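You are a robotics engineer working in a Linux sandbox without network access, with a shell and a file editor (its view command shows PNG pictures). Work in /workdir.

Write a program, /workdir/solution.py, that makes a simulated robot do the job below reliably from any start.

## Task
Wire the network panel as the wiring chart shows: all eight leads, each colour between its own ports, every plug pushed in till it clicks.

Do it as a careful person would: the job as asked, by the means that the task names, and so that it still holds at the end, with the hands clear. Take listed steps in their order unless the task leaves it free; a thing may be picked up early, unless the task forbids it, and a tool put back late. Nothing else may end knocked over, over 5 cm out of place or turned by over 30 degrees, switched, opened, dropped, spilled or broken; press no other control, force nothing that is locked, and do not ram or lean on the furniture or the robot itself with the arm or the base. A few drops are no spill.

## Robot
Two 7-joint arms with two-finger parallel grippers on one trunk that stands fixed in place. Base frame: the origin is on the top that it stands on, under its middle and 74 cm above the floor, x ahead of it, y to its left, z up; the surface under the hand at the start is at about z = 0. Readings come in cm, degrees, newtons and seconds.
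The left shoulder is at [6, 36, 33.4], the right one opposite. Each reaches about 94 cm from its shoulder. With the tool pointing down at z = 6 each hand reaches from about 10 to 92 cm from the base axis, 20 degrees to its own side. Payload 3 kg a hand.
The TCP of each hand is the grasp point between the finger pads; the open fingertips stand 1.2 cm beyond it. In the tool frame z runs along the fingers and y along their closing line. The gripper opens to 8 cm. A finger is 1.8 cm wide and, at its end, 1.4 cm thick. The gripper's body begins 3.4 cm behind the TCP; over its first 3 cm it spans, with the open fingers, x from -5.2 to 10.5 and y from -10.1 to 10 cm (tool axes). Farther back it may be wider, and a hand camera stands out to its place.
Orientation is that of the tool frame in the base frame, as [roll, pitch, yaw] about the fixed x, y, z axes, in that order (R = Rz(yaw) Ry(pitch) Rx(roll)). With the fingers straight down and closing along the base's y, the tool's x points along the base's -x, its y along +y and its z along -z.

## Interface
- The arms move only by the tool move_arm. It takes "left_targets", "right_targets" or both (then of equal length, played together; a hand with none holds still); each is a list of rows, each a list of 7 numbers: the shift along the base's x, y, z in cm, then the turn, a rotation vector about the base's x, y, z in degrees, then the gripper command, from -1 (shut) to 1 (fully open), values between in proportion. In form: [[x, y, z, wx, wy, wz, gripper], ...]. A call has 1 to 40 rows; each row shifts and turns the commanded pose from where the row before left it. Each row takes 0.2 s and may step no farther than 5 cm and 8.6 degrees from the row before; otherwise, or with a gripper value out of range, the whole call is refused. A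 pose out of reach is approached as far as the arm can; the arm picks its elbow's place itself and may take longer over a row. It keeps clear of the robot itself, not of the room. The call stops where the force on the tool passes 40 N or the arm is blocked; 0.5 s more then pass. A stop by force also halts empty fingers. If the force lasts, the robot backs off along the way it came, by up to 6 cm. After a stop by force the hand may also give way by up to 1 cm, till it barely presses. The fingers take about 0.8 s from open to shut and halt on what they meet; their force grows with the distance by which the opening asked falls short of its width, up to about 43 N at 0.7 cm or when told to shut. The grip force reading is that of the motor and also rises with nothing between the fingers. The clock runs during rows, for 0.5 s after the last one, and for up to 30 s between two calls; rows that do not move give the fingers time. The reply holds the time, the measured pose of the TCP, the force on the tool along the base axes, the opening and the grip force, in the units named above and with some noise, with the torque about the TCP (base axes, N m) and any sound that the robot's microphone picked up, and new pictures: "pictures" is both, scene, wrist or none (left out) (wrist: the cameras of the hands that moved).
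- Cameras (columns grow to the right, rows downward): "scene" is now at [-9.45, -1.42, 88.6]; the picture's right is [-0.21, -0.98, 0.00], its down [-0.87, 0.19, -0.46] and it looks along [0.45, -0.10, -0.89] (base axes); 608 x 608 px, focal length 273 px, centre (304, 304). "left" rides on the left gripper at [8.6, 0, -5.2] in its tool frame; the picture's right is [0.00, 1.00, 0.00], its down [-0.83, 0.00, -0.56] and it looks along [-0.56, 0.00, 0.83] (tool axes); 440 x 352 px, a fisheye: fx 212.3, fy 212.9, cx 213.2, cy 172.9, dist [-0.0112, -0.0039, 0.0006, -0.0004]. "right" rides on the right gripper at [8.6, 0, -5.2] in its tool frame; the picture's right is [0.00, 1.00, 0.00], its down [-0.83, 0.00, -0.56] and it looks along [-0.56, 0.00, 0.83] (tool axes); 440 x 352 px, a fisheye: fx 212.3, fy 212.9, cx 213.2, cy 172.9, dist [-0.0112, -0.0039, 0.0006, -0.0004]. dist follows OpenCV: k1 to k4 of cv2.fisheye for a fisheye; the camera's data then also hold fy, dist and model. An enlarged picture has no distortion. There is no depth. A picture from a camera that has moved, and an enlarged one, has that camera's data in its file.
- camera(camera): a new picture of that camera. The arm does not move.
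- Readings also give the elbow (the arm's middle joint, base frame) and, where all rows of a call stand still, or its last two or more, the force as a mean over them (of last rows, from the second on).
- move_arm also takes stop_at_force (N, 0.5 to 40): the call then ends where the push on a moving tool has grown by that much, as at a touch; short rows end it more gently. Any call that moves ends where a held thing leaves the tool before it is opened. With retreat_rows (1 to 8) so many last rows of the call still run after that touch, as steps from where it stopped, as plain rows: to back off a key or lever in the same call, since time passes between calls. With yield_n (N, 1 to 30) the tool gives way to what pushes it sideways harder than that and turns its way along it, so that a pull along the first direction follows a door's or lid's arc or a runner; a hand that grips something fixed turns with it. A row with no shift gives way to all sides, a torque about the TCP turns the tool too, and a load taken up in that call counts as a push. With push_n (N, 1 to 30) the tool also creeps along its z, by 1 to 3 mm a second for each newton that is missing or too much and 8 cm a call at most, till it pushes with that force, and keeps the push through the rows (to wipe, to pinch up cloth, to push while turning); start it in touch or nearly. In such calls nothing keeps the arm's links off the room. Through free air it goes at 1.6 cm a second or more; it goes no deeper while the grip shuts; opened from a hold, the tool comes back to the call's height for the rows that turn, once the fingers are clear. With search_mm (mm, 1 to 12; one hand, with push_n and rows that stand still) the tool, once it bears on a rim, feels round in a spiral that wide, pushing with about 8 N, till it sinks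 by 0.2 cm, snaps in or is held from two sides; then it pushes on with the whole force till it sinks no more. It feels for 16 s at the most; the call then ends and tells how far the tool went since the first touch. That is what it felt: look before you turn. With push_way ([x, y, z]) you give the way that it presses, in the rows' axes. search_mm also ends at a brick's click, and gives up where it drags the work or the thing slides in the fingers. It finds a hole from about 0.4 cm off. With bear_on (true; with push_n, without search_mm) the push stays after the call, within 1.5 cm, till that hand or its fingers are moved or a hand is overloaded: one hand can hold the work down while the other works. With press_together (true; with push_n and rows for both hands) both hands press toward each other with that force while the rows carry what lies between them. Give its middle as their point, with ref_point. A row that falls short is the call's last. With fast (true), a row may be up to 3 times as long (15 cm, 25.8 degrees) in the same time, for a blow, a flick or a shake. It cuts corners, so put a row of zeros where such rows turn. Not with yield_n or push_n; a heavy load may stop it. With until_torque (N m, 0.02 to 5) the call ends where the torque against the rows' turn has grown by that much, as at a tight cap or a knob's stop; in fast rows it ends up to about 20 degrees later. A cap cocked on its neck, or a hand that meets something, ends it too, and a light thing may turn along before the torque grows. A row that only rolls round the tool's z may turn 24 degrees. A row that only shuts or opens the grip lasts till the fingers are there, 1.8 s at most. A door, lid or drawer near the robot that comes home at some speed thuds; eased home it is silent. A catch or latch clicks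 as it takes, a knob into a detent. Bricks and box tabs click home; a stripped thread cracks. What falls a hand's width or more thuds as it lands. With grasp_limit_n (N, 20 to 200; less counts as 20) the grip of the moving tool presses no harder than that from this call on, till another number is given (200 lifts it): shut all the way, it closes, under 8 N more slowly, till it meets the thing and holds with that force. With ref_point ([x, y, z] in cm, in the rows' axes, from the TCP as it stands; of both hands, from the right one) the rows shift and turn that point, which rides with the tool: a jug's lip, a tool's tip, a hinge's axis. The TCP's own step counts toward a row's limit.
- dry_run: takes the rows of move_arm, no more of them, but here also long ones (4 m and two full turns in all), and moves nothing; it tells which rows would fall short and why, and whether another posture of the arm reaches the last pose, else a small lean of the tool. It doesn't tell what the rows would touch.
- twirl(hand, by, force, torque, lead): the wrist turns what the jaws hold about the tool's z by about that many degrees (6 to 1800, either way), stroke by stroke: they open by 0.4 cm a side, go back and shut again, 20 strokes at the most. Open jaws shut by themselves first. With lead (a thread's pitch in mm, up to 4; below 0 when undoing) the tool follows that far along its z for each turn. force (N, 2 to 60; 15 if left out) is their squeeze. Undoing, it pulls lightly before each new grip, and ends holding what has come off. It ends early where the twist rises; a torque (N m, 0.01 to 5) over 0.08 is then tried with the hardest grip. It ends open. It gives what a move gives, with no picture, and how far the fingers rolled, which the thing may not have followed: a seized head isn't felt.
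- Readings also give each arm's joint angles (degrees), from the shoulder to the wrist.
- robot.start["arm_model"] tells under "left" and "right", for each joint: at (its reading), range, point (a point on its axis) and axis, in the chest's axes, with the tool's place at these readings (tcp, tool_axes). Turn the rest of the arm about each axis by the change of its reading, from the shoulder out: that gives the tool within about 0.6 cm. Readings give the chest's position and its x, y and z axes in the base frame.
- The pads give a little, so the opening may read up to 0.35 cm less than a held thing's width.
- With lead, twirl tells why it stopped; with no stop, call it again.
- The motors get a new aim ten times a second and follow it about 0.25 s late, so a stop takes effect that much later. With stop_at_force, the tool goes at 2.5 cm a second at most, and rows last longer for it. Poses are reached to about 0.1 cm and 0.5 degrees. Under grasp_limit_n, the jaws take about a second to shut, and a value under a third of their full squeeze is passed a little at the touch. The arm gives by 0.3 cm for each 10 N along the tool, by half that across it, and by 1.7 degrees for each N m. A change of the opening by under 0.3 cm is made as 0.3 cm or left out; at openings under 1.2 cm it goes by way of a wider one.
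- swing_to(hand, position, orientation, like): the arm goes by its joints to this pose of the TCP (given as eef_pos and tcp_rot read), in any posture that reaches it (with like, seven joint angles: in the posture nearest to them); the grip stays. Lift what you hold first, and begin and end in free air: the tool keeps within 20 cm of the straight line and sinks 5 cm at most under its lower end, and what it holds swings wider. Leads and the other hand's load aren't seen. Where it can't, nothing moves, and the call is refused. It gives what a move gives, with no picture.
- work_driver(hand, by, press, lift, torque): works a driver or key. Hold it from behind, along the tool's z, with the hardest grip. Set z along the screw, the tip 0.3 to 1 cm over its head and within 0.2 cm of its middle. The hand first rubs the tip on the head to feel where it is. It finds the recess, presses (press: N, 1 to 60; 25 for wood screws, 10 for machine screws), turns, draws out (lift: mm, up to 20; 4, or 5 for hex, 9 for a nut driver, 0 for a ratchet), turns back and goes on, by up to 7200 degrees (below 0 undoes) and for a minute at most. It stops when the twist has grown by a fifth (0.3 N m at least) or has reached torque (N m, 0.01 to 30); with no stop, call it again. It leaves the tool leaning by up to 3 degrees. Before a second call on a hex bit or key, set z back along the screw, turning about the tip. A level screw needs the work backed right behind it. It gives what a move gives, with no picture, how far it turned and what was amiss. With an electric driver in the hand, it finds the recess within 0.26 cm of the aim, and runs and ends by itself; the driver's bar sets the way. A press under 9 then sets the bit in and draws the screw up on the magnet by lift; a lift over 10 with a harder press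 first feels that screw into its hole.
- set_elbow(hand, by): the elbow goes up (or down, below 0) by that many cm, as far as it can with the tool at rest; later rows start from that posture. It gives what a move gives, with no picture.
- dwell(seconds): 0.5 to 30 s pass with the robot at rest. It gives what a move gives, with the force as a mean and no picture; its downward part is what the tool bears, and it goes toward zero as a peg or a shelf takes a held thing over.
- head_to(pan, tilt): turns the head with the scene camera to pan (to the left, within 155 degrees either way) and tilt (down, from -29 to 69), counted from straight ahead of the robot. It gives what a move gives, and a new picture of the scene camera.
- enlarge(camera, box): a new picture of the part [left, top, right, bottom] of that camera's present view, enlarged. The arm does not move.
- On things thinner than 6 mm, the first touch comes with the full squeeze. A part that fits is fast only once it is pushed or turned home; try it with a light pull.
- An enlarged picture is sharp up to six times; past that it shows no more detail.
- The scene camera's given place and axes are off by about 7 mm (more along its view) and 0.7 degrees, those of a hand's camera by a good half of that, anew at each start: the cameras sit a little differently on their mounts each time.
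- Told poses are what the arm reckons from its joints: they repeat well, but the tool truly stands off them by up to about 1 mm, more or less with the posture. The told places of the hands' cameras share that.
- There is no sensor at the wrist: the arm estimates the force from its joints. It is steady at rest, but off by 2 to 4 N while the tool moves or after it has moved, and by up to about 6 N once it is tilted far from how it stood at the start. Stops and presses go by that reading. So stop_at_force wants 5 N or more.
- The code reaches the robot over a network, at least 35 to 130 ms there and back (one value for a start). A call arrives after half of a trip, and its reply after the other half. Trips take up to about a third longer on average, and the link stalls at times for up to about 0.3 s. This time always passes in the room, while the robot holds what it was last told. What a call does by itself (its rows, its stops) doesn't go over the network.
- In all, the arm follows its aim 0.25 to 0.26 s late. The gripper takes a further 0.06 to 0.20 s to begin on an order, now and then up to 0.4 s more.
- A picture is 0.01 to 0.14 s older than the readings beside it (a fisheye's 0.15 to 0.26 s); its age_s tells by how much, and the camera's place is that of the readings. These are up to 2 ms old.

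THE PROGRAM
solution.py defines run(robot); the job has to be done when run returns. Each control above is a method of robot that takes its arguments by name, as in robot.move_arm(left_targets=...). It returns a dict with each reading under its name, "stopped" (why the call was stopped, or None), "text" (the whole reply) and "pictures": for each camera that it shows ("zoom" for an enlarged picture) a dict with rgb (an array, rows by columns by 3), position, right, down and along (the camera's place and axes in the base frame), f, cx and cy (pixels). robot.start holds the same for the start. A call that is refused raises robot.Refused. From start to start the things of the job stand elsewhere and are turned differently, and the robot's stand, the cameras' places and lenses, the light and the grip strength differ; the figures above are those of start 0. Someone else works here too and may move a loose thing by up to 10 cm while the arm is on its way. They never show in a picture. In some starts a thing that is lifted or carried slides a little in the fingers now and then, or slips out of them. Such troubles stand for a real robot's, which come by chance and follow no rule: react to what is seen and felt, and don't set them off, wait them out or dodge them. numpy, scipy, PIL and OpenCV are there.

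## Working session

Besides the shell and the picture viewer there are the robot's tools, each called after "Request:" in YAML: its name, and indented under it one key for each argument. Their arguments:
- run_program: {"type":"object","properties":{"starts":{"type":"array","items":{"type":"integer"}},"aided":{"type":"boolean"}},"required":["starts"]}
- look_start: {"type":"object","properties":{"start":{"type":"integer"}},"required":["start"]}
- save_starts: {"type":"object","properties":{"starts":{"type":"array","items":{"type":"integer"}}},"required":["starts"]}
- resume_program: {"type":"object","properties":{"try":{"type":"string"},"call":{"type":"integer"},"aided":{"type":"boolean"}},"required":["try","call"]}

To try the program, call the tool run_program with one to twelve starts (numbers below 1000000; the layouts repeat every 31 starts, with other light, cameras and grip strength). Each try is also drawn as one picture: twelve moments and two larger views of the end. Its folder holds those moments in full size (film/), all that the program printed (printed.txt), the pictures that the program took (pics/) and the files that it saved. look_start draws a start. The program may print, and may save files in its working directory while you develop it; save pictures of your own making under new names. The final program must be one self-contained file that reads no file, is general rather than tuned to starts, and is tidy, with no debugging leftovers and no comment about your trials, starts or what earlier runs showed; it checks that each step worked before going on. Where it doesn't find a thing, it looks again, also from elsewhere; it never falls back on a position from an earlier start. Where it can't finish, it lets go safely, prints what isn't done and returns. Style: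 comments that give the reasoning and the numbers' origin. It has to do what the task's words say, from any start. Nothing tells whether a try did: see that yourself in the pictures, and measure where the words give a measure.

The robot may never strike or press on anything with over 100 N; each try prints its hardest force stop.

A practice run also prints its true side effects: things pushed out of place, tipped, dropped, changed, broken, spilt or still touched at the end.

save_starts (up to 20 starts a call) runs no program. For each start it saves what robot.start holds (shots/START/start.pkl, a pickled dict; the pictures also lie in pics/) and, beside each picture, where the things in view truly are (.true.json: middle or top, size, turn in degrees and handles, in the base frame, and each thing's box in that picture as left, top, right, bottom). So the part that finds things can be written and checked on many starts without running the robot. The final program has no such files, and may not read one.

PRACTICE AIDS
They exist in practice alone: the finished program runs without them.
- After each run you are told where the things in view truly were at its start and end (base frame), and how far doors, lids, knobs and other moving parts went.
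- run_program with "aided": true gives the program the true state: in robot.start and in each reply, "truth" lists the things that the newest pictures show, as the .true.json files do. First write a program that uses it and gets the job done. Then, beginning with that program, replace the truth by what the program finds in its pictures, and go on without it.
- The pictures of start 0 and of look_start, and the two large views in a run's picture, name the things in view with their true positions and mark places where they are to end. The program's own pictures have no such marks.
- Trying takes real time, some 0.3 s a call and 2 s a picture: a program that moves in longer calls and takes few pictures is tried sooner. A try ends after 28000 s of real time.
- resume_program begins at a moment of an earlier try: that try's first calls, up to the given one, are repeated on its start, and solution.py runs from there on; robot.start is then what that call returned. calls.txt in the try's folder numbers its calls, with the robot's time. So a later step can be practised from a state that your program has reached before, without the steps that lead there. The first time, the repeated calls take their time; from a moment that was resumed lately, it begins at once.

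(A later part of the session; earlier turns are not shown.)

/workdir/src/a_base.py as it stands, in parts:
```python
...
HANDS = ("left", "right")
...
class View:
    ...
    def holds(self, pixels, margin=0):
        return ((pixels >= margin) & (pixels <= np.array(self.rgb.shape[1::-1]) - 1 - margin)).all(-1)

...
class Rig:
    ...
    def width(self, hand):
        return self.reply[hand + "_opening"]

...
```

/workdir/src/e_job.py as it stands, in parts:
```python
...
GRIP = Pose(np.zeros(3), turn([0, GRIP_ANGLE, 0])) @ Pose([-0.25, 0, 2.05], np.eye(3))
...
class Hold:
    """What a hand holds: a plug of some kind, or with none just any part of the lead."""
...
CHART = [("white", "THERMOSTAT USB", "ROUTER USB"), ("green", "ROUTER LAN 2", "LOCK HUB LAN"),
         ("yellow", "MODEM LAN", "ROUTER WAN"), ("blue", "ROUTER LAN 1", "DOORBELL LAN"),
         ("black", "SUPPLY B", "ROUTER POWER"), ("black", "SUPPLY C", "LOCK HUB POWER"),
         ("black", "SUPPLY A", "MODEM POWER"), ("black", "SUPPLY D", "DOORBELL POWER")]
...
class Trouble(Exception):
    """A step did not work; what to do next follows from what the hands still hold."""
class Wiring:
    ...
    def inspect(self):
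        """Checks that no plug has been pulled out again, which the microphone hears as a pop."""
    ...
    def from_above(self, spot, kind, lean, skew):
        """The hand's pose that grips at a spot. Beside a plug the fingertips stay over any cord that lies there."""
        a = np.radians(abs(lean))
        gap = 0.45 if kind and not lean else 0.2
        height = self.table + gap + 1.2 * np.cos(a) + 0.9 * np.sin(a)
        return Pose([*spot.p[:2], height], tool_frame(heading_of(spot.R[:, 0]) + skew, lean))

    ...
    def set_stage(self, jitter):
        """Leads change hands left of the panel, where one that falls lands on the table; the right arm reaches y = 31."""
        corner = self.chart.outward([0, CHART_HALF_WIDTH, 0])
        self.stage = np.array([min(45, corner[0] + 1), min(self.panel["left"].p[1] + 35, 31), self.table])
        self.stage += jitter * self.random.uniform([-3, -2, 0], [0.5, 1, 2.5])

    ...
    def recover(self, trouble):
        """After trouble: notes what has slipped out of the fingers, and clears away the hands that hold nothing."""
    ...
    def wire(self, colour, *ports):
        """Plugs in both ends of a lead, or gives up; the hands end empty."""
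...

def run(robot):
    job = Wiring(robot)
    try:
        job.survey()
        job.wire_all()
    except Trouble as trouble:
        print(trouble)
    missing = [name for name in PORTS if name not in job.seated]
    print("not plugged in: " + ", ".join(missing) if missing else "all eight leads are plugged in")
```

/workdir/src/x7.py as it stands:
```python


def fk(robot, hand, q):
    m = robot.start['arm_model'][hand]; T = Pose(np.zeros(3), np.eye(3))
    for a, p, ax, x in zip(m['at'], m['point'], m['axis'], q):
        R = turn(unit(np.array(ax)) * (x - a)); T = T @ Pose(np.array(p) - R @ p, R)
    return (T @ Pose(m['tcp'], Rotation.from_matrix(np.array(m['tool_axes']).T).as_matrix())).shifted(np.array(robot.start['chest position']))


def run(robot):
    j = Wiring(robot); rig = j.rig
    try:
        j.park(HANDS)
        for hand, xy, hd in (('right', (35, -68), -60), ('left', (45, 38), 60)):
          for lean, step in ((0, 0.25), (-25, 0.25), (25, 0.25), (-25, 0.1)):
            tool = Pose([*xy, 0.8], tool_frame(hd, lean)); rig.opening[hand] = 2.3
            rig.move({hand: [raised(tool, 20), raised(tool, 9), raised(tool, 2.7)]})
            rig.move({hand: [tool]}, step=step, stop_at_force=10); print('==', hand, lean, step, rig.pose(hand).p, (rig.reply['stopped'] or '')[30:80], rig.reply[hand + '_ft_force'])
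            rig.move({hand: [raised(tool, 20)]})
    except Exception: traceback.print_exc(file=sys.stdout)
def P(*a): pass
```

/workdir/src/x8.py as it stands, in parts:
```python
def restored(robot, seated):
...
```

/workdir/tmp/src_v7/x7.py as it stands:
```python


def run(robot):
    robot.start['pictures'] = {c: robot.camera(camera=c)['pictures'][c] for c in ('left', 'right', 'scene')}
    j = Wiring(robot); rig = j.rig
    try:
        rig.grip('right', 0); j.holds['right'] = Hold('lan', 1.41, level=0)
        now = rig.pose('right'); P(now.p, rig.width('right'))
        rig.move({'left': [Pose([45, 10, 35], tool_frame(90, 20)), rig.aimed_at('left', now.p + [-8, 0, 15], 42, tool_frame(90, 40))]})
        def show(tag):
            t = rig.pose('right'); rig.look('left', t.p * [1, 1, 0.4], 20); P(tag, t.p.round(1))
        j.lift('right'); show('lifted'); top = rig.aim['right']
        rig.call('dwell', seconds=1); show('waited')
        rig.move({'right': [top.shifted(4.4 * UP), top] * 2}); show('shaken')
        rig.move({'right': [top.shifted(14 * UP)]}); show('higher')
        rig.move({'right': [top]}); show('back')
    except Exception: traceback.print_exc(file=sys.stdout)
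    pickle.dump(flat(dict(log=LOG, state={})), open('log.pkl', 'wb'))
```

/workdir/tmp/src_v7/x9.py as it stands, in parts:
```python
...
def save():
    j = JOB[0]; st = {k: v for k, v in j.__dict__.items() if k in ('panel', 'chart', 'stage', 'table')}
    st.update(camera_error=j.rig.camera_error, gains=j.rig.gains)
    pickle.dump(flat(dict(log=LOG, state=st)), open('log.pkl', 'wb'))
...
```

Request:
run_program:
  starts: [14]
  aided: true

```text
start 14: the program ran to its end; ended at 64 s after 25 calls; force stops 0; side effects: none; picture: runs/048_start14/film.png
truly, at the start (base frame, cm): yellow network lead middle [30.3, 7.9, 0.2]; yellow network plug middle [18.0, 9.6, 0.7], turned -96.0 degrees; yellow network plug middle [42.7, 7.0, 0.7], turned -96.0 degrees; white usb lead middle [43.0, 10.4, 0.2]; white usb plug middle [30.8, 10.3, 0.5], turned -90.0 degrees; white usb plug middle [55.2, 10.4, 0.5], turned -90.0 degrees; black power lead middle [42.8, 15.1, 0.2]; black power plug middle [30.6, 15.1, 0.6], turned -90.0 degrees; black power plug middle [55.0, 15.0, 0.6], turned -90.0 degrees; black power lead middle [25.7, 19.7, 0.2]; black power plug middle [13.7, 17.2, 0.6], turned -78.0 degrees; black power plug middle [37.6, 22.2, 0.6], turned -78.0 degrees; blue network lead middle [36.8, -40.8, 0.2]; blue network plug middle [24.4, -40.4, 0.7], turned -92.0 degrees; blue network plug middle [49.2, -41.2, 0.7], turned -92.0 degrees; green network lead middle [34.3, -47.9, 0.2]
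truly, at the end (base frame, cm): yellow network lead middle [30.3, 7.9, 0.2]; yellow network plug middle [18.0, 9.6, 0.7], turned -96.0 degrees; yellow network plug middle [42.7, 7.0, 0.7], turned -96.0 degrees; white usb lead middle [43.0, 10.4, 0.2]; white usb plug middle [30.8, 10.3, 0.5], turned -90.0 degrees; white usb plug middle [55.2, 10.4, 0.5], turned -90.0 degrees; black power lead middle [42.8, 15.1, 0.2]; black power plug middle [30.6, 15.1, 0.6], turned -90.0 degrees; black power plug middle [55.0, 15.0, 0.6], turned -90.0 degrees; black power lead middle [25.7, 19.7, 0.2]; black power plug middle [13.7, 17.2, 0.6], turned -78.0 degrees; black power plug middle [37.6, 22.2, 0.6], turned -78.0 degrees; blue network lead middle [36.8, -40.8, 0.2]; blue network plug middle [24.4, -40.4, 0.7], turned -92.0 degrees; blue network plug middle [49.2, -41.2, 0.7], turned -92.0 degrees; green network lead middle [34.3, -47.9, 0.2]
== right 0 0.25 [ 35.   -68.01   1.25]  the force on the tool changed by as much as was a [0.7, 1.6, 0.5]
== right -25 0.25 [ 34.99 -68.03   1.52]  the force on the tool changed by as much as was a [0.8, 2.7, 0.7]
== right 25 0.25 [ 34.96 -68.01   1.51]  the force on the tool changed by as much as was a [-0.6, 2.0, 2.4]
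== right -25 0.1 [ 35.   -67.95   1.53] : the force on the tool changed by as much as was  [1.9, 1.7, 1.5]
== left 0 0.25 [45.03 37.96  1.23] the force on the tool changed by as much as was as [0.3, 0.3, 0.6]
== left -25 0.25 [44.99 37.97  1.48] the force on the tool changed by as much as was as [0.8, 0.3, 0.3]
== left 25 0.25 [45.05 38.06  1.51] the force on the tool changed by as much as was as [0.9, -0.7, 0.5]
== left -25 0.1 [44.96 38.    1.52]  the force on the tool changed by as much as was a [0.2, -0.5, -0.3]
```

```bash
cd /workdir; python - <<'E'
def sub(p,a,b):
    s=open(p).read(); assert s.count(a)==1,(p,a,s.count(a)); open(p,'w').write(s.replace(a,b))
sub('src/e_job.py',"gap = 0.45 if kind and not lean else 0.2","gap = (0.25 if lean else 0.45) if kind else 0.2")
s=open('src/x7.py').read()
s=s[:s.index("def run(robot):")]+'''def run(robot):
    j = restored(robot, 3); rig = j.rig
    try:
        j.colour = 'blue'; j.set_stage(0)
        for h in HANDS: rig.opening[h] = 0; j.holds[h] = Hold('lan', rig.width(h), GRIP, fit_to_plug=True)
        j.recover(Trouble('bench'))
        j.wire(*CHART[3]); j.inspect()
    except Exception: traceback.print_exc(file=sys.stdout)
    save()
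'''
open('src/x7.py','w').write(s)
E
./mk src/x8.py src/x7.py
```

```text
(no output)
```

Request:
resume_program:
  try: "043_start169"
  call: 322

```text
start 169: the program ran to its end; ended at 569 s after 49 calls; force stops 0; side effects: none; picture: runs/049_start169/film.png
truly, at the start (base frame, cm): yellow network lead middle [30.3, 7.9, 0.2]; yellow network plug middle [18.0, 9.6, 0.7], turned -96.0 degrees; yellow network plug middle [42.7, 7.0, 0.7], turned -96.0 degrees; white usb lead middle [43.0, 10.4, 0.2]; white usb plug middle [30.8, 10.3, 0.5], turned -90.0 degrees; white usb plug middle [55.1, 10.5, 0.5], turned -90.0 degrees; black power lead middle [42.8, 15.1, 0.2]; black power plug middle [30.6, 15.2, 0.6], turned -90.0 degrees; black power plug middle [55.0, 15.0, 0.6], turned -90.0 degrees; black power lead middle [25.7, 19.7, 0.2]; black power plug middle [13.7, 17.2, 0.6], turned -78.0 degrees; black power plug middle [37.6, 22.2, 0.6], turned -78.0 degrees; blue network lead middle [36.8, -40.8, 0.2]; blue network plug middle [24.4, -40.4, 0.7], turned -92.0 degrees; blue network plug middle [49.2, -41.2, 0.7], turned -92.0 degrees; green network lead middle [34.3, -47.9, 0.2]
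truly, at the end (base frame, cm): yellow network lead middle [28.8, -7.0, 9.2]; yellow network plug middle [24.3, -13.4, 4.6], turned 86.0 degrees; yellow network plug middle [36.3, -1.1, 4.6], turned -93.0 degrees; white usb lead middle [21.9, -5.4, 10.2]; white usb plug middle [25.0, -2.0, 4.7], turned 88.0 degrees; white usb plug middle [24.5, -10.0, 4.7], turned -94.0 degrees; black power lead middle [42.8, 15.1, 0.2]; black power plug middle [30.6, 15.2, 0.6], turned -90.0 degrees; black power plug middle [55.0, 15.0, 0.6], turned -90.0 degrees; black power lead middle [25.7, 19.7, 0.2]; black power plug middle [13.7, 17.2, 0.6], turned -78.0 degrees; black power plug middle [37.6, 22.2, 0.6], turned -78.0 degrees; blue network lead middle [27.9, -27.3, 9.5]; blue network plug middle [34.2, -34.0, 4.5], turned 86.0 degrees; blue network plug middle [23.9, -20.2, 4.5], turned -93.0 degrees; green network lead middle [21.3, -29.3, 7.2]
blue lead: bench
[498s c5]   text: right hand out of reach, approached as far as the arm can: row 1 (row 1: joint 5, 6 at its end (1 is at the shoulder); short by 3.3 cm and 0.0 degrees)
[498s c5] short park right [ 46. -52.  32.] [-1.7 64.9 -8.2] [31. -7. -8.] [ 24 -26  -7 141 -12  68 -68] [  16   35   44   91  162  -33 -202]
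[499s c6]   text: right hand out of reach, approached as far as the arm can: row 1 (row 1: joint 5, 6 at its end (1 is at the shoulder); short by 1.9 cm and 1.0 degrees)
[499s c6] short park right [44.3 12.9 30. ] [-0.1 -0.2 -5. ] [ 0. -1.  0.] [ 24 -26  -7 141 -12  68 -68] [  15   33   44   92  162  -33 -201]
[504s c7] swing right [  15   33   44   92  162  -33 -201] [ -12  -19   -9  141   -4   58 -109]
[504s c8]  holds {'left': ('lan', True)}
[504s c8] == ROUTER LAN 1 left lan 0
[504s c8] == DOORBELL LAN right lan 0
[517s c16]  hang right [-1.9  0.7 16. ] ax[5. 7.] hd-126 [(6, 0.64, 0.91, 0.04)] [0.3, 0.45, 0.45, 0.63, 0.63, 0.64]
[517s c17]  plan c0.5 hd-129 roll16 gap10  
[525s c21]   shut 1.45
[528s c23]   grip right [ 0.41 -0.04 -1.8 ] 0.86
[530s c24] elbow right [ 83  12 -35 121  34  38 -66] [ 83  12 -35 121  34  38 -66] [ 0.    0.02 -0.05] clock: 529.7
[530s c25] joints stage left [ 32 -22 -23] [ 83  12 -35]
[536s c26] joints port left [44 36 22] [ 44 -28 -60]
[536s c27]   grip left [ 0.55  0.12 -2.04] 0.85
[536s c28]   port [-0.17  0.04]
[540s c30]    press 20  off [0.33 0.03] depth 0.81 [0.3 0.2 0.5] 
[542s c31]    press 28  off [0.28 0.04] depth 1.21 [-0.1  0.1  0.3] SNAP
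[553s c35] joints port right [-12 -19 -10] [ 96 -25 -99]
[553s c36]   grip right [ 0.47  0.02 -1.87] 0.88
[553s c37]   port [-0.06 -0.26]
[557s c39]    press 20  off [ 0.04 -0.02] depth 1.08 [-0.2 -0.1  0.2] 
[560s c40]    press 28  off [ 0.05 -0.01] depth 1.31 [-0.1 -0.2  0.4] SNAP
[569s c44] swing right [ 36 -32 -53 140 -28  64 -90] [ -11  -20  -10  141   -4   58 -109]
the plug has come out of LOCK HUB LAN
the plug has come out of MODEM LAN
the plug has come out of ROUTER LAN 2
the plug has come out of ROUTER USB
the plug has come out of ROUTER WAN
the plug has come out of THERMOSTAT USB
[569s c46]  panel [-0. -0.] 0.0 chart [23.7  0.9]
```

```bash
cd /workdir; cat tmp/t31.py | head -30; python tmp/t31.py 043_start169:761 043_start169:784 043_start169:803
```

```text
import sys; sys.path.insert(0,'/workdir/tmp')
from dev import *
# run:n ... -> three stations with trace, pre-grip picture
ims=[]
for a in sys.argv[1:]:
    run,n=a.split(':'); L=load(f'/workdir/runs/{run}/log.pkl')['log']; i=[k for k,e in enumerate(L) if e['n']==int(n)][0]; e=L[i]
    for x in L[i-2:i+3]:
        im=x['view'].rgb.copy()
        if x['tag']!='check_grip' and x['name']!='scene':
            for c in x['view'].project(e['cord']): cv2.circle(im,(int(c[0]),int(c[1])),2,(255,0,255),-1)
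            k=KIND[e['colour']]
            for c in x['view'].project(e['plug'].outward(outline(x['view'],k,e['plug'])[0]))[::2]: cv2.circle(im,(int(c[0]),int(c[1])),0,(0,255,255),1)
        cv2.putText(im,f"{run[-2:]} c{x['n']}",(3,25),0,.7,(255,255,0),2); ims.append(im)
tile(ims,5,380)
```

View /workdir/tmp/a.png

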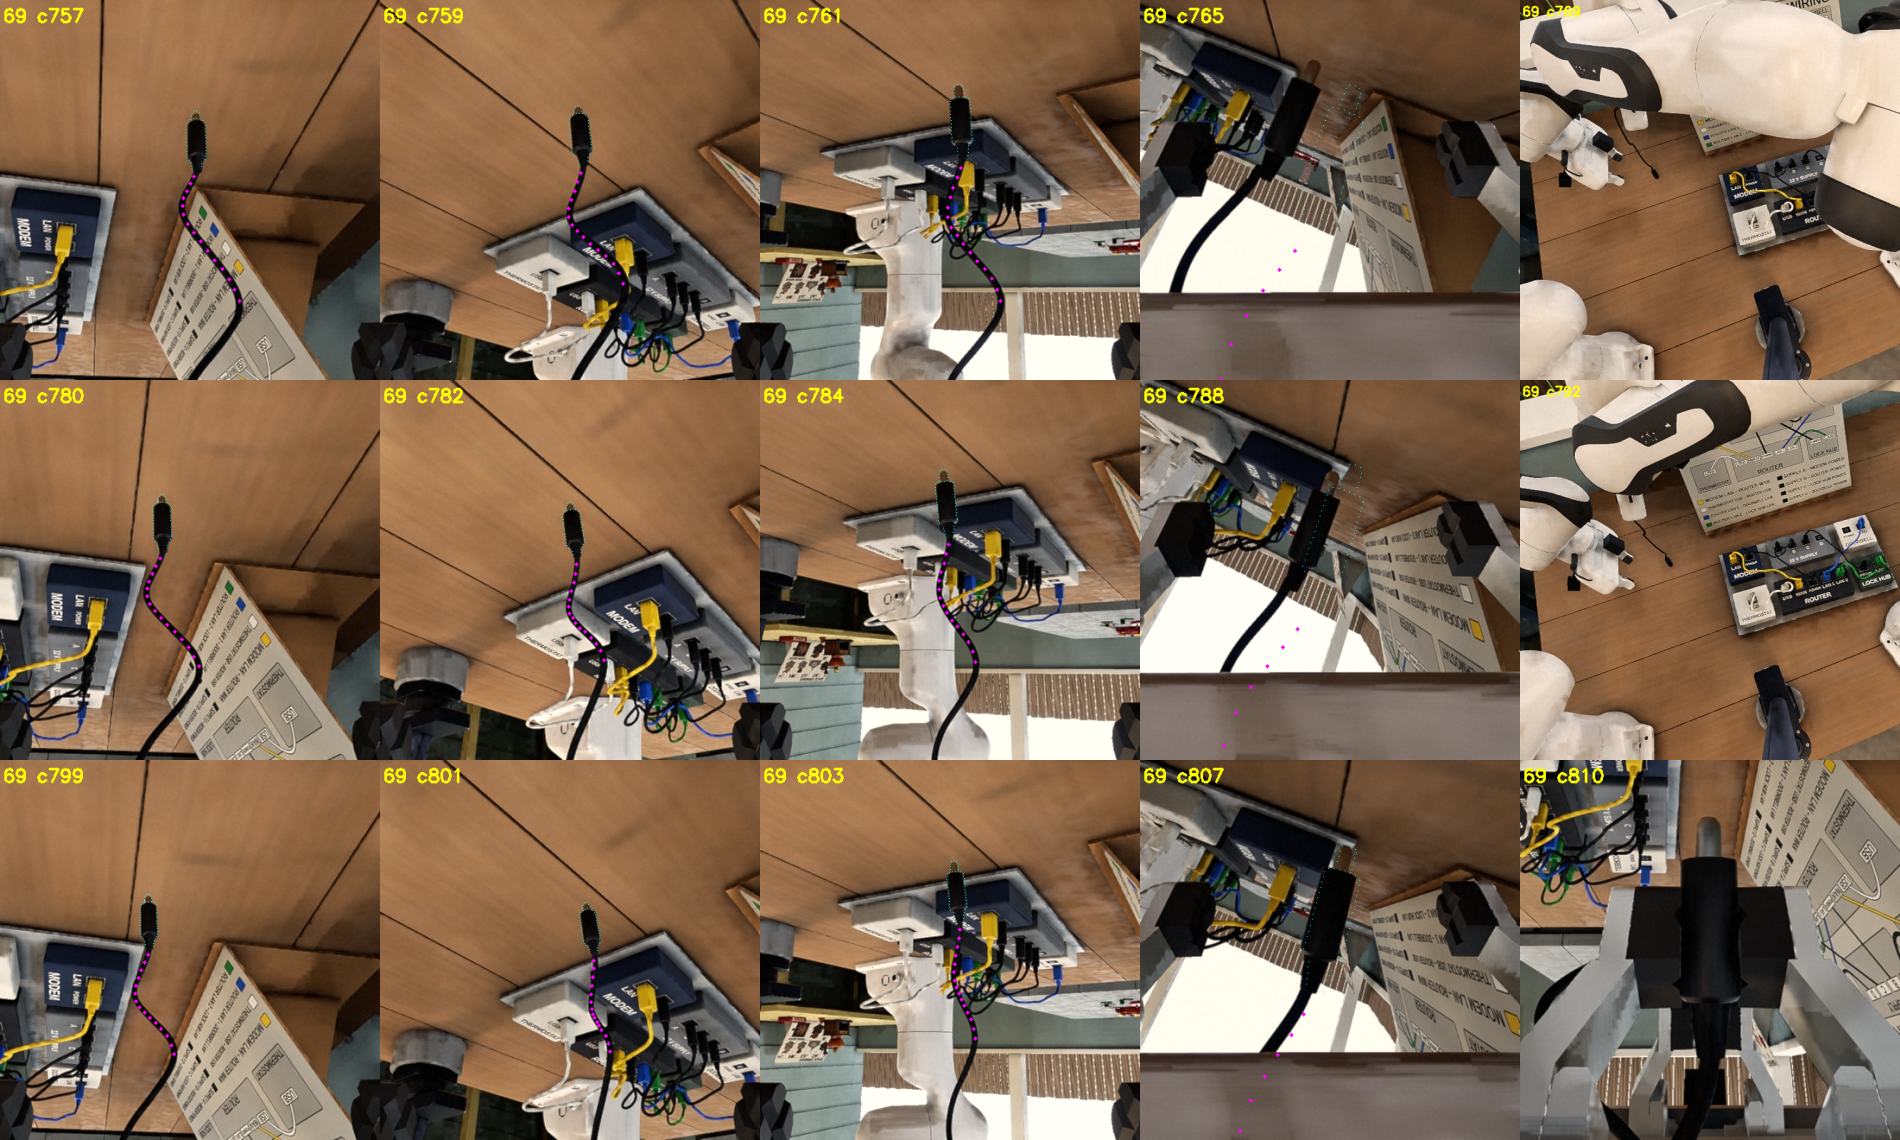

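```bash
cd /workdir; for f in runs/0*/printed.txt; do grep -A3 "STOP.*held thing left" $f | grep "short" | head -4 | sed "s|^|$(basename $(dirname $f)) |" | cut -c1-130; done | head -50; grep -l "heard.*thud" runs/0*/printed.txt | wc -l
```

```text
019_start5 [350s c217] short left [34.  41.4 30. ] [1.5 1.  4.4] [  0.  -0. 152.] [-52.5, -56.5, 33.8, 155.9, 28.2, 77.4, -47.4]
021_start36 [280s c153] short right [ 35.9 -15.1  10.8] [-0.1 -0.   9.2] [ -3.  -4. -36.] [-72.7, 64.6, 95.9, 147.0, -40.7, 70.6, 
021_start36 [280s c153] short left [33.6 -0.3 16.4] [ 0.1 -0.   3.9] [-0.  0. -0.] [42.1, -7.3, 12.1, 153.7, 36.4, 19.5, -62.5]
021_start38 [275s c187] short left [30.6  0.7 10.3] [ 0.   0.  10.5] [ 7. -5. 49.] [53.2, -8.8, -4.1, 150.5, 39.3, 40.5, -104.4]
021_start38 [275s c187] short right [ 32.2 -14.2  16.4] [-0.  -0.   5.1] [-0.  0.  0.] [-104.1, 41.4, 126.2, 169.9, -26.0, 32.5, -
021_start38 [591s c362] short right [ 38.2 -44.1  42. ] [  0.1   0.  -17.9] [34. -7. -0.] [-69.2, -29.7, 38.7, 156.8, 51.6, 74.9, 
022_start38 [56s c38] short lift right [ 38.6 -37.8  42. ] [  4.    0.1 -21. ] [ 0. -0.  0.] [ -25  -19    3  141    1   58 -113] 
043_start169 [620s c444] short lift left [53.9 31.  42. ] [  0.   -0.1 -27.8] [-30.  17.  -0.] [-26  18  23 128  26  58  40] [ -54
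10
```

```bash
cd /workdir; for f in runs/0[1-4]*/printed.txt; do grep -B3 -A2 "heard.*thud" $f | sed "s|^|$(basename $(dirname $f)) |" | cut -c1-150; done | grep -v "text:\|joints" | head -70
```

```text
019_start5 [345s c215] short left [35.9 42.8  1.1] [ 0.  -0.   0.4] [-0. -0.  0.] [-109.7, -41.3, 121.3, 158.5, 94.6, 34.6, -34.0]
019_start5 [346s c216]  gripped left None [35.9 42.8  1.5] moved [1.2 1.7 0.4] 0.24 [0.99, 0.96, 0.95]
019_start5 [350s c217] heard: thud, thud
019_start5 [350s c217] STOP stopped in row 17 (left hand): the held thing left the tool; the commanded pose is now the measured one
019_start5 [350s c217] short left [34.  41.4 30. ] [1.5 1.  4.4] [  0.  -0. 152.] [-52.5, -56.5, 33.8, 155.9, 28.2, 77.4, -47.4]
019_start5 black lead: stopped in row 17 (left hand): the held thing left the tool; the commanded pose is now the measured one
021_start33 white lead: stopped in row 7 (left hand): the arm was blocked (arm near the other arm); the commanded pose is now the measured one
021_start33 [112s c80]  holds {'left': ('usb', False), 'right': ('usb', True)}
021_start33 [120s c83] swing left
021_start33 [121s c84] heard: thud
021_start33 [126s c86] == THERMOSTAT USB left usb -1
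021_start33 [126s c86] == ROUTER USB right usb -1
021_start34 yellow lead: stopped in row 6 (left hand): the arm was blocked (arm near the other arm); the commanded pose is now the measured one
021_start34 [354s c213]  holds {'left': ('lan', False), 'right': ('lan', True)}
021_start34 [362s c216] swing left
021_start34 [364s c217] heard: thud
021_start34 [368s c219] == MODEM LAN left lan across 94
021_start34 [368s c219] == ROUTER WAN right lan 4
021_start34 --
021_start34 black lead: stopped in row 7 (left hand): the arm was blocked (arm near the other arm); the commanded pose is now the measured one
021_start34 [747s c445]  holds {'left': ('power', False), 'right': ('power', True)}
021_start34 [755s c448] swing left
021_start34 [756s c449] heard: thud, thud
021_start34 [761s c451] == SUPPLY B left power 59
021_start34 [761s c451] == ROUTER POWER right power 4
021_start34 --
021_start34 black lead: stopped in row 7 (left hand): the arm was blocked (arm near the other arm); the commanded pose is now the measured one
021_start34 [1027s c644]  holds {'left': ('power', False), 'right': ('power', True)}
021_start34 [1036s c647] swing left
021_start34 [1037s c648] heard: thud, thud
021_start34 [1041s c650] == MODEM POWER left power 59
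021_start34 [1041s c650] == SUPPLY A right power -51
021_start34 --
021_start34 [1318s c860] short right [ 36. -46.  30.] [ 1.2 12.4 12.3] [ -0.   1. 112.] [107.2, -98.7, -39.2, 136.7, -54.1, 130.1, -208.9]
021_start34 black lead: a hand fell short of its aim
021_start34 [1319s c862]  holds {'right': ('power', False)}
021_start34 [1321s c863] heard: thud, thud
021_start34 [1322s c864] short right [ 46. -52.  32.] [-8.9 18.5 10.3] [  -0.   -1. -168.] [107.2, -98.6, -39.2, 136.7, -53.9, 130.0, -208.8]
021_start36 blue lead: a hand fell short of its aim
021_start36 [643s c336]  holds {'left': ('lan', False)}
021_start36 [655s c340]  laid out
021_start36 [660s c341] heard: thud
021_start36 [662s c342] swing left
021_start36 [672s c350]  gripped left lan lean 0 [49.6 57.8  1.6] moved [0.4 0.2] 1.22 [(0.6, 0.0)]
021_start36 --
021_start36 [697s c367] short left [36.  34.4 30. ] [ 6.  18.6 12.2] [ -0.   0. -77.] [86.8, -98.6, -43.2, 125.3, -66.2, 132.7, -208.7]
021_start36 blue lead: a hand fell short of its aim
021_start36 [698s c369]  holds {'left': ('lan across', False)}
021_start36 [700s c370] heard: thud
021_start36 [701s c371] heard: thud, thud
021_start36 [701s c371] short left [46. 52. 32.] [-4.   1.  10.2] [  -1.    0. -157.] [86.9, -98.6, -43.2, 125.4, -66.1, 132.7, -208.6]
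021_start38 white lead: stopped in row 7 (left hand): the arm was blocked (arm near the other arm); the commanded pose is now the measured one
021_start38 [111s c80]  holds {'left': ('usb', False), 'right': ('usb', True)}
021_start38 [120s c83] swing left
021_start38 [121s c84] heard: thud, thud
021_start38 [125s c86] == THERMOSTAT USB left usb 7
021_start38 [125s c86] == ROUTER USB right usb 7
021_start38 --
021_start38 [576s c352] swing right
021_start38 [576s c352]  holds {}
021_start38 [588s c360]  gripped right None lean 0 [ 38.2 -44.1   1.4] moved [-0.4  0. ] 0.43 [(1.0, 0.03), (1.0, 0.01)]
021_start38 [591s c362] heard: thud
021_start38 [591s c362] STOP stopped in row 11 (right hand): the held thing left the tool; the commanded pose is now the measured one
021_start38 --
021_start38 yellow lead: stopped in row 6 (left hand): the arm was blocked (arm near the other arm); the commanded pose is now the measured one
021_start38 [826s c515]  holds {'left': ('lan', False), 'right': ('lan', True)}
021_start38 [834s c518] swing left
021_start38 [836s c519] heard: thud
021_start38 [840s c521] == MODEM LAN left lan 7
021_start38 [840s c521] == ROUTER WAN right lan 7
```

```bash
cd /workdir; ./mk; rm -rf tmp/src_v7; cp -r src tmp/src_v7
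```

```text
(no output)
```

Request:
run_program:
  starts: [186,189,191,193,196,198,199,200,201,203,205,188]

```text
start 186: the program ran to its end; ended at 869 s after 541 calls; force stops 0; side effects: none; picture: runs/050_start186/film.png
truly, at the start (base frame, cm): yellow network lead middle [42.9, 17.8, 0.2]; yellow network plug middle [30.8, 15.6, 0.7], turned -78.0 degrees; yellow network plug middle [55.0, 20.9, 0.7], turned -78.0 degrees; white usb lead middle [36.7, 24.4, 0.3]; white usb plug middle [25.2, 27.8, 0.5], turned -102.0 degrees; white usb plug middle [48.0, 20.4, 0.5], turned -109.0 degrees; black power lead middle [32.0, 23.9, 0.4]; black power plug middle [19.6, 22.8, 0.6], turned -83.0 degrees; black power plug middle [44.3, 24.1, 0.7], turned -91.0 degrees; black power lead middle [25.9, 26.0, 0.9]; black power plug middle [15.1, 20.0, 0.6], turned 115.0 degrees; black power plug middle [36.4, 32.6, 0.6], turned 125.0 degrees; blue network lead middle [32.0, -30.8, 0.2]; blue network plug middle [19.6, -30.8, 0.7], turned -90.0 degrees; blue network plug middle [44.4, -30.8, 0.7], turned -90.0 degrees; green network lead middle [38.5, -39.1, 0.2]
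truly, at the end (base frame, cm): yellow network lead middle [30.6, 1.9, 8.9]; yellow network plug middle [26.4, -4.7, 4.5], turned 88.0 degrees; yellow network plug middle [37.8, 8.1, 4.5], turned -90.0 degrees; white usb lead middle [24.6, 3.5, 10.8]; white usb plug middle [26.4, -1.4, 4.7], turned 87.0 degrees; white usb plug middle [26.6, 6.6, 4.7], turned -91.0 degrees; black power lead middle [30.7, -5.5, 9.9]; black power plug middle [26.3, -8.2, 4.7], turned 121.0 degrees; black power plug middle [37.5, -6.6, 4.7], turned -158.0 degrees; black power lead middle [35.6, 0.3, 10.8]; black power plug middle [37.6, -3.0, 4.7], turned -57.0 degrees; black power plug middle [37.8, 4.3, 4.7], turned 77.0 degrees; blue network lead middle [30.1, -18.4, 8.9]; blue network plug middle [26.2, -11.6, 4.5], turned 89.0 degrees; blue network plug middle [37.1, -24.9, 4.5], turned -91.0 degrees; green network lead middle [24.0, -20.4, 10.5]
74]
[694s c429]  plan c0.3 hd-107 roll16 gap10  
[702s c433]   shut 1.11
[704s c435]   grip right [ 0.25 -0.01 -1.96] 0.78
[720s c446]  hang left [0.3 0.2 6.5] ax[1. 6.] hd14 [(1, 0.76, 0.83, 0.03)] [0.76]
[720s c447]  plan c2.2 hd92 roll20 gap7  
[728s c451]   shut 1.11
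[730s c453]   grip left [ 0.53 -0.06 -2.39] 0.75
[732s c454] elbow left [ 63 -52 -69 152 -34  56 -65] [  12  -22  -16  153   18   50 -105] [-0.02  0.04  0.01] clock: 732.4
[732s c455] joints stage left [ 12 -22 -16] [32 22 23]
[738s c456] joints port left [33 20  5] [24 -8 16]
[738s c457]   grip left [ 0.35  0.04 -2.33] 0.78
[738s c458]   port [ 0.06 -0.09]
[742s c460]    press 20  off [0.06 0.02] depth 0.97 [ 0.2 -0.7  0. ] SNAP
[754s c464] joints port right [ -6 -20 -15] [24 22 15]
[754s c465]   grip right [ 0.47  0.01 -1.97] 0.72
[754s c466]   port [-0.04 -0.03]
[758s c468]    press 20  off [0.01 0.04] depth 0.04 [0.3 0.4 0.7] 
[761s c469]    press 20 search off [-0.25 -0.03] depth 0.95 [-0.1 -0.1  1. ] SNAP
[768s c474]  panel [0.04 0.01] 0.0 chart [30.5  3.7]
[768s c474] == SUPPLY D left power 0
[768s c474] == DOORBELL POWER right power 0
[780s c485]  gripped right power lean 0 skew -15 [ 40.3 -42.3   1.7] moved [-0.  0.] 1.04 [(0.78, 0.0)]
[780s c486] no reach <genexpr> {'right': [33.0, -40.0, 42.0]} 
[797s c496]  hang left [0.1 0.2 6. ] ax[-5. -0.] hd-12 [(1, 0.79, 0.82, 0.02)] [0.79]
[797s c497]  plan c0.3 hd90 roll16 gap13  
[804s c501]   shut 1.11
[807s c503]   grip left [ 0.01 -0.04 -2.1 ] 0.78
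[824s c514]  hang right [-0.5  0.  16.4] ax[-2. 10.] hd7 [(1, 0.66, 0.77, 0.04)] [0.66]
[824s c515]  plan c0.3 hd-106 roll-12 gap10  
[831s c519]   shut 1.11
[834s c521]   grip right [ 0.21  0.03 -2.11] 0.79
[835s c522] elbow right [ 27  23  28 107   3  37 -40] [ 27  23  28 107   3  37 -40] [-0.02 -0.01  0.  ] clock: 834.9
[835s c523] joints stage right [  9 -21 -13] [27 23 28]
[841s c524] joints port right [34  9 20] [10 10 10]
[841s c525]   grip right [ 0.11 -0.01 -2.09] 0.83
[841s c526]   port [-0.12 -0.01]
[845s c528]    press 20  off [-0.04  0.02] depth 0.93 [ 0.3 -1.2 -0.1] SNAP
[856s c532] joints port left [28 39 26] [-21 -19  -1]
[856s c533]   grip left [ 0.07  0.08 -2.11] 0.81
[856s c534]   port [-0.05 -0.11]
[860s c536]    press 20  off [ 0.02 -0.02] depth 0.95 [0.1 0.2 0.3] SNAP
[869s c541]  panel [-0.01 -0.01] 0.0 chart [30.5  3.7]
all eight leads are plugged in
[869s c541] wall 2313 {'move_arm': 1760, 'enlarge': 353, 'dry_run': 55, 'dwell': 68, 'set_elbow': 36, 'swing_to': 8}

start 189: the program ran to its end; ended at 1036 s after 629 calls; force stops 0; side effects: none; picture: runs/050_start189/film.png
truly, at the start (base frame, cm): yellow network lead middle [35.7, 11.7, 0.3]; yellow network plug middle [23.3, 11.7, 0.7], turned -91.0 degrees; yellow network plug middle [48.1, 11.6, 0.7], turned -90.0 degrees; white usb lead middle [25.3, 12.5, 0.2]; white usb plug middle [13.6, 8.9, 0.5], turned -73.0 degrees; white usb plug middle [36.9, 16.0, 0.5], turned -73.0 degrees; black power lead middle [46.2, 22.0, 0.2]; black power plug middle [33.9, 21.1, 0.6], turned -86.0 degrees; black power plug middle [58.3, 22.8, 0.6], turned -86.0 degrees; black power lead middle [33.5, 24.8, 0.2]; black power plug middle [21.6, 21.8, 0.6], turned -76.0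 degrees; black power plug middle [45.3, 27.7, 0.6], turned -76.0 degrees; blue network lead middle [36.5, -37.1, 0.5]; blue network plug middle [24.5, -37.3, 0.7], turned -84.0 degrees; blue network plug middle [48.6, -37.9, 0.7], turned -95.0 degrees; green network lead middle [40.3, -40.8, 0.5]
truly, at the end (base frame, cm): yellow network lead middle [36.1, -2.7, 7.4]; yellow network plug middle [42.9, 4.3, 4.5], turned 94.0 degrees; yellow network plug middle [32.6, -9.5, 4.6], turned -87.0 degrees; white usb lead middle [29.1, -1.6, 7.7]; white usb plug middle [32.4, -6.2, 4.7], turned 92.0 degrees; white usb plug middle [31.8, 1.8, 4.7], turned -86.0 degrees; black power lead middle [37.3, -11.8, 8.2]; black power plug middle [32.8, -13.0, 4.8], turned 114.0 degrees; black power plug middle [43.9, -10.4, 4.7], turned -78.0 degrees; black power lead middle [37.0, -19.7, 7.5]; black power plug middle [33.6, -25.8, 4.7], turned 120.0 degrees; black power plug middle [44.1, -14.0, 4.7], turned -101.0 degrees; blue network lead middle [37.6, -23.1, 7.4]; blue network plug middle [33.0, -16.4, 4.5], turned -85.0 degrees; blue network plug middle [45.0, -28.8, 4.5], turned -86.0 degrees; green network lead middle [31.4, -25.4, 10.4]
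ress 20  off [0.03 0.01] depth 0.56 [0.3 0.  0.5] 
[888s c538]    press 28  off [0.02 0.03] depth 0.99 [0.2 0.5 0.3] SNAP
[898s c542] joints port right [-12 -20  -9] [-40  41  64]
[898s c543]   grip right [ 0.37 -0.08 -1.85] 0.83
[898s c544]   port [-0.04  0.08]
[902s c546]    press 20  off [-0.15  0.01] depth 0.56 [-0.1 -0.3 -0.1] 
[904s c547]    press 28  off [-0.13  0.04] depth 0.96 [-0.3 -0.3 -0.1] SNAP
[917s c551] swing right [-135   41  120  139  -37   70  -82] [ -12  -20   -9  141   -3   58 -109]
[917s c553]  panel [-0.   -0.04] 0.2 chart [21.8 -2.4]
[917s c553] == SUPPLY D left power 55
[917s c553] == DOORBELL POWER right power -55
[929s c564]  gripped right power lean 0 skew -30 [ 41.8 -53.3   1.6] moved [-0.2 -0.1] 1.05 [(0.93, 0.0)]
[929s c565] no reach <genexpr> {'right': [34.0, -51.0, 42.0]} 
[956s c582]  hang left [0.  0.3 5.8] ax[-7.  0.] hd-11 [(1, 0.81, 0.86, 0.17), (1, 0.82, 0.86, 0.01)] [0.82]
[956s c583]  plan c0.2 hd90 roll16 gap13  
[963s c587]   shut 1.12
[966s c589]   grip left [-0.07  0.11 -1.72] 0.81
[983s c597]   text: right hand out of reach, approached as far as the arm can: row 6 (row 6: the arm would meet the other arm; short by 1.3 cm and 8.0 degrees)
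[983s c597] short see_hanging right [51.4 14.4 32.7] [-6.4 -0.1  0. ] [  0.   0. -40.] [ -1 -27  15 140  -1  69 -77] [-98 -10 146 114  28  44 -59]
[984s c600]  hang right [-0.7  0.2 16.5] ax[-2. 10.] hd-13 [(1, 0.71, 0.75, 0.02)] [0.71]
[984s c601]  plan c0.4 hd-124 roll-16 gap8  
[992s c605]   shut 1.09
[995s c607]   grip right [ 0.51 -0.09 -1.89] 0.81
[995s c608] joints stage right [  6 -21  -3] [-75 -26 121]
[1000s c609] joints port right [28 18 22] [-72  44  71]
[1000s c610]   grip right [ 0.45 -0.06 -1.85] 0.81
[1000s c611]   port [-0.13  0.07]
[1004s c613]    press 20  off [-0.07 -0.02] depth 0.48 [-0.6 -0.   0.1] 
[1006s c614]    press 28  off [-0.07 -0.04] depth 0.9 [-1.1  0.3  0.1] SNAP
[1018s c618] swing right [-138   38  122  139  -34   68  -84] [ -12  -20   -9  141   -4   58 -109]
[1021s c619] joints port left [16 42 36] [-12 -20  -9]
[1021s c620]   grip left [-0.01  0.1  -1.69] 0.82
[1021s c621]   port [-0.01 -0.05]
[1025s c623]    press 20  off [-0.03 -0.  ] depth 0.57 [-0.3  0.1 -0.1] 
[1028s c624]    press 28  off [-0.02 -0.03] depth 0.98 [ 0.   1.4 -0.2] SNAP
[1036s c629]  panel [0.03 0.02] -0.0 chart [21.8 -2.5]
all eight leads are plugged in
[1036s c629] wall 2632 {'move_arm': 1967, 'enlarge': 365, 'dry_run': 58, 'dwell': 93, 'set_elbow': 37, 'swing_to': 65}

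start 191: the program ran to its end; ended at 875 s after 571 calls; force stops 0; side effects: none; picture: runs/050_start191/film.png
truly, at the start (base frame, cm): yellow network lead middle [36.3, 29.9, 0.6]; yellow network plug middle [24.1, 32.0, 0.7], turned -99.0 degrees; yellow network plug middle [48.6, 28.1, 0.7], turned -99.0 degrees; white usb lead middle [45.1, 32.4, 0.2]; white usb plug middle [33.0, 30.6, 0.5], turned -81.0 degrees; white usb plug middle [57.1, 34.3, 0.5], turned -81.0 degrees; black power lead middle [32.0, 37.8, 0.7]; black power plug middle [20.5, 33.7, 0.6], turned 107.0 degrees; black power plug middle [42.8, 43.3, 0.6], turned 122.0 degrees; black power lead middle [35.2, 42.3, 0.2]; black power plug middle [23.0, 44.4, 0.6], turned -97.0 degrees; black power plug middle [47.2, 39.6, 0.6], turned -104.0 degrees; blue network lead middle [42.9, -23.7, 0.2]; blue network plug middle [30.5, -23.9, 0.7], turned -89.0 degrees; blue network plug middle [55.2, -23.4, 0.7], turned -89.0 degrees; green network lead middle [32.6, -26.3, 0.2]
truly, at the end (base frame, cm): yellow network lead middle [36.7, 11.9, 9.3]; yellow network plug middle [33.1, 4.9, 4.5], turned 95.0 degrees; yellow network plug middle [42.8, 19.1, 4.6], turned -83.0 degrees; white usb lead middle [29.7, 12.7, 10.3]; white usb plug middle [32.7, 8.2, 4.7], turned 96.0 degrees; white usb plug middle [31.8, 16.2, 4.7], turned -84.0 degrees; black power lead middle [37.5, 4.1, 10.8]; black power plug middle [33.5, 1.5, 4.7], turned -51.0 degrees; black power plug middle [44.3, 4.5, 4.7], turned 83.0 degrees; black power lead middle [42.5, -4.8, 9.6]; black power plug middle [46.0, -9.9, 4.7], turned 57.0 degrees; black power plug middle [45.2, -2.7, 4.7],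 turned -121.0 degrees; blue network lead middle [38.6, -7.9, 7.3]; blue network plug middle [33.8, -1.9, 4.5], turned 97.0 degrees; blue network plug middle [46.4, -13.7, 4.5], turned -84.0 degrees; green network lead middle [31.6, -10.6, 10.0]
g right [51.3 23.3 32.6] [-6.3 -0.1 -0.2] [  0.   0. -39.] [-12 -30  13 143  -2  66 -90] [-109  -21  161   98   27   47  -53]
[728s c476]  hang right [-0.4  0.3 16.6] ax[-7.  7.] hd0 [(1, 0.73, 0.82, 0.03)] [0.73]
[728s c477]  plan c0.2 hd-107 roll-12 gap9  
[735s c481]   shut 1.11
[738s c483]   grip right [ 0.51 -0.03 -2.1 ] 0.85
[738s c484] joints stage left [ -5 -19  -5] [-80 -40 124]
[743s c485] joints port left [13 19 10] [-78 -21 120]
[743s c486]   grip left [ 0.07 -0.17 -1.93] 0.8
[743s c487]   port [-0.2  -0.02]
[747s c489]    press 20  off [0.13 0.02] depth 0.92 [ 0.1 -0.1 -0.1] SNAP
[758s c493] joints port right [-18 -19  -4] [-106  -46  142]
[758s c494]   grip right [ 0.37 -0.07 -2.  ] 0.82
[758s c495]   port [-0.01 -0.01]
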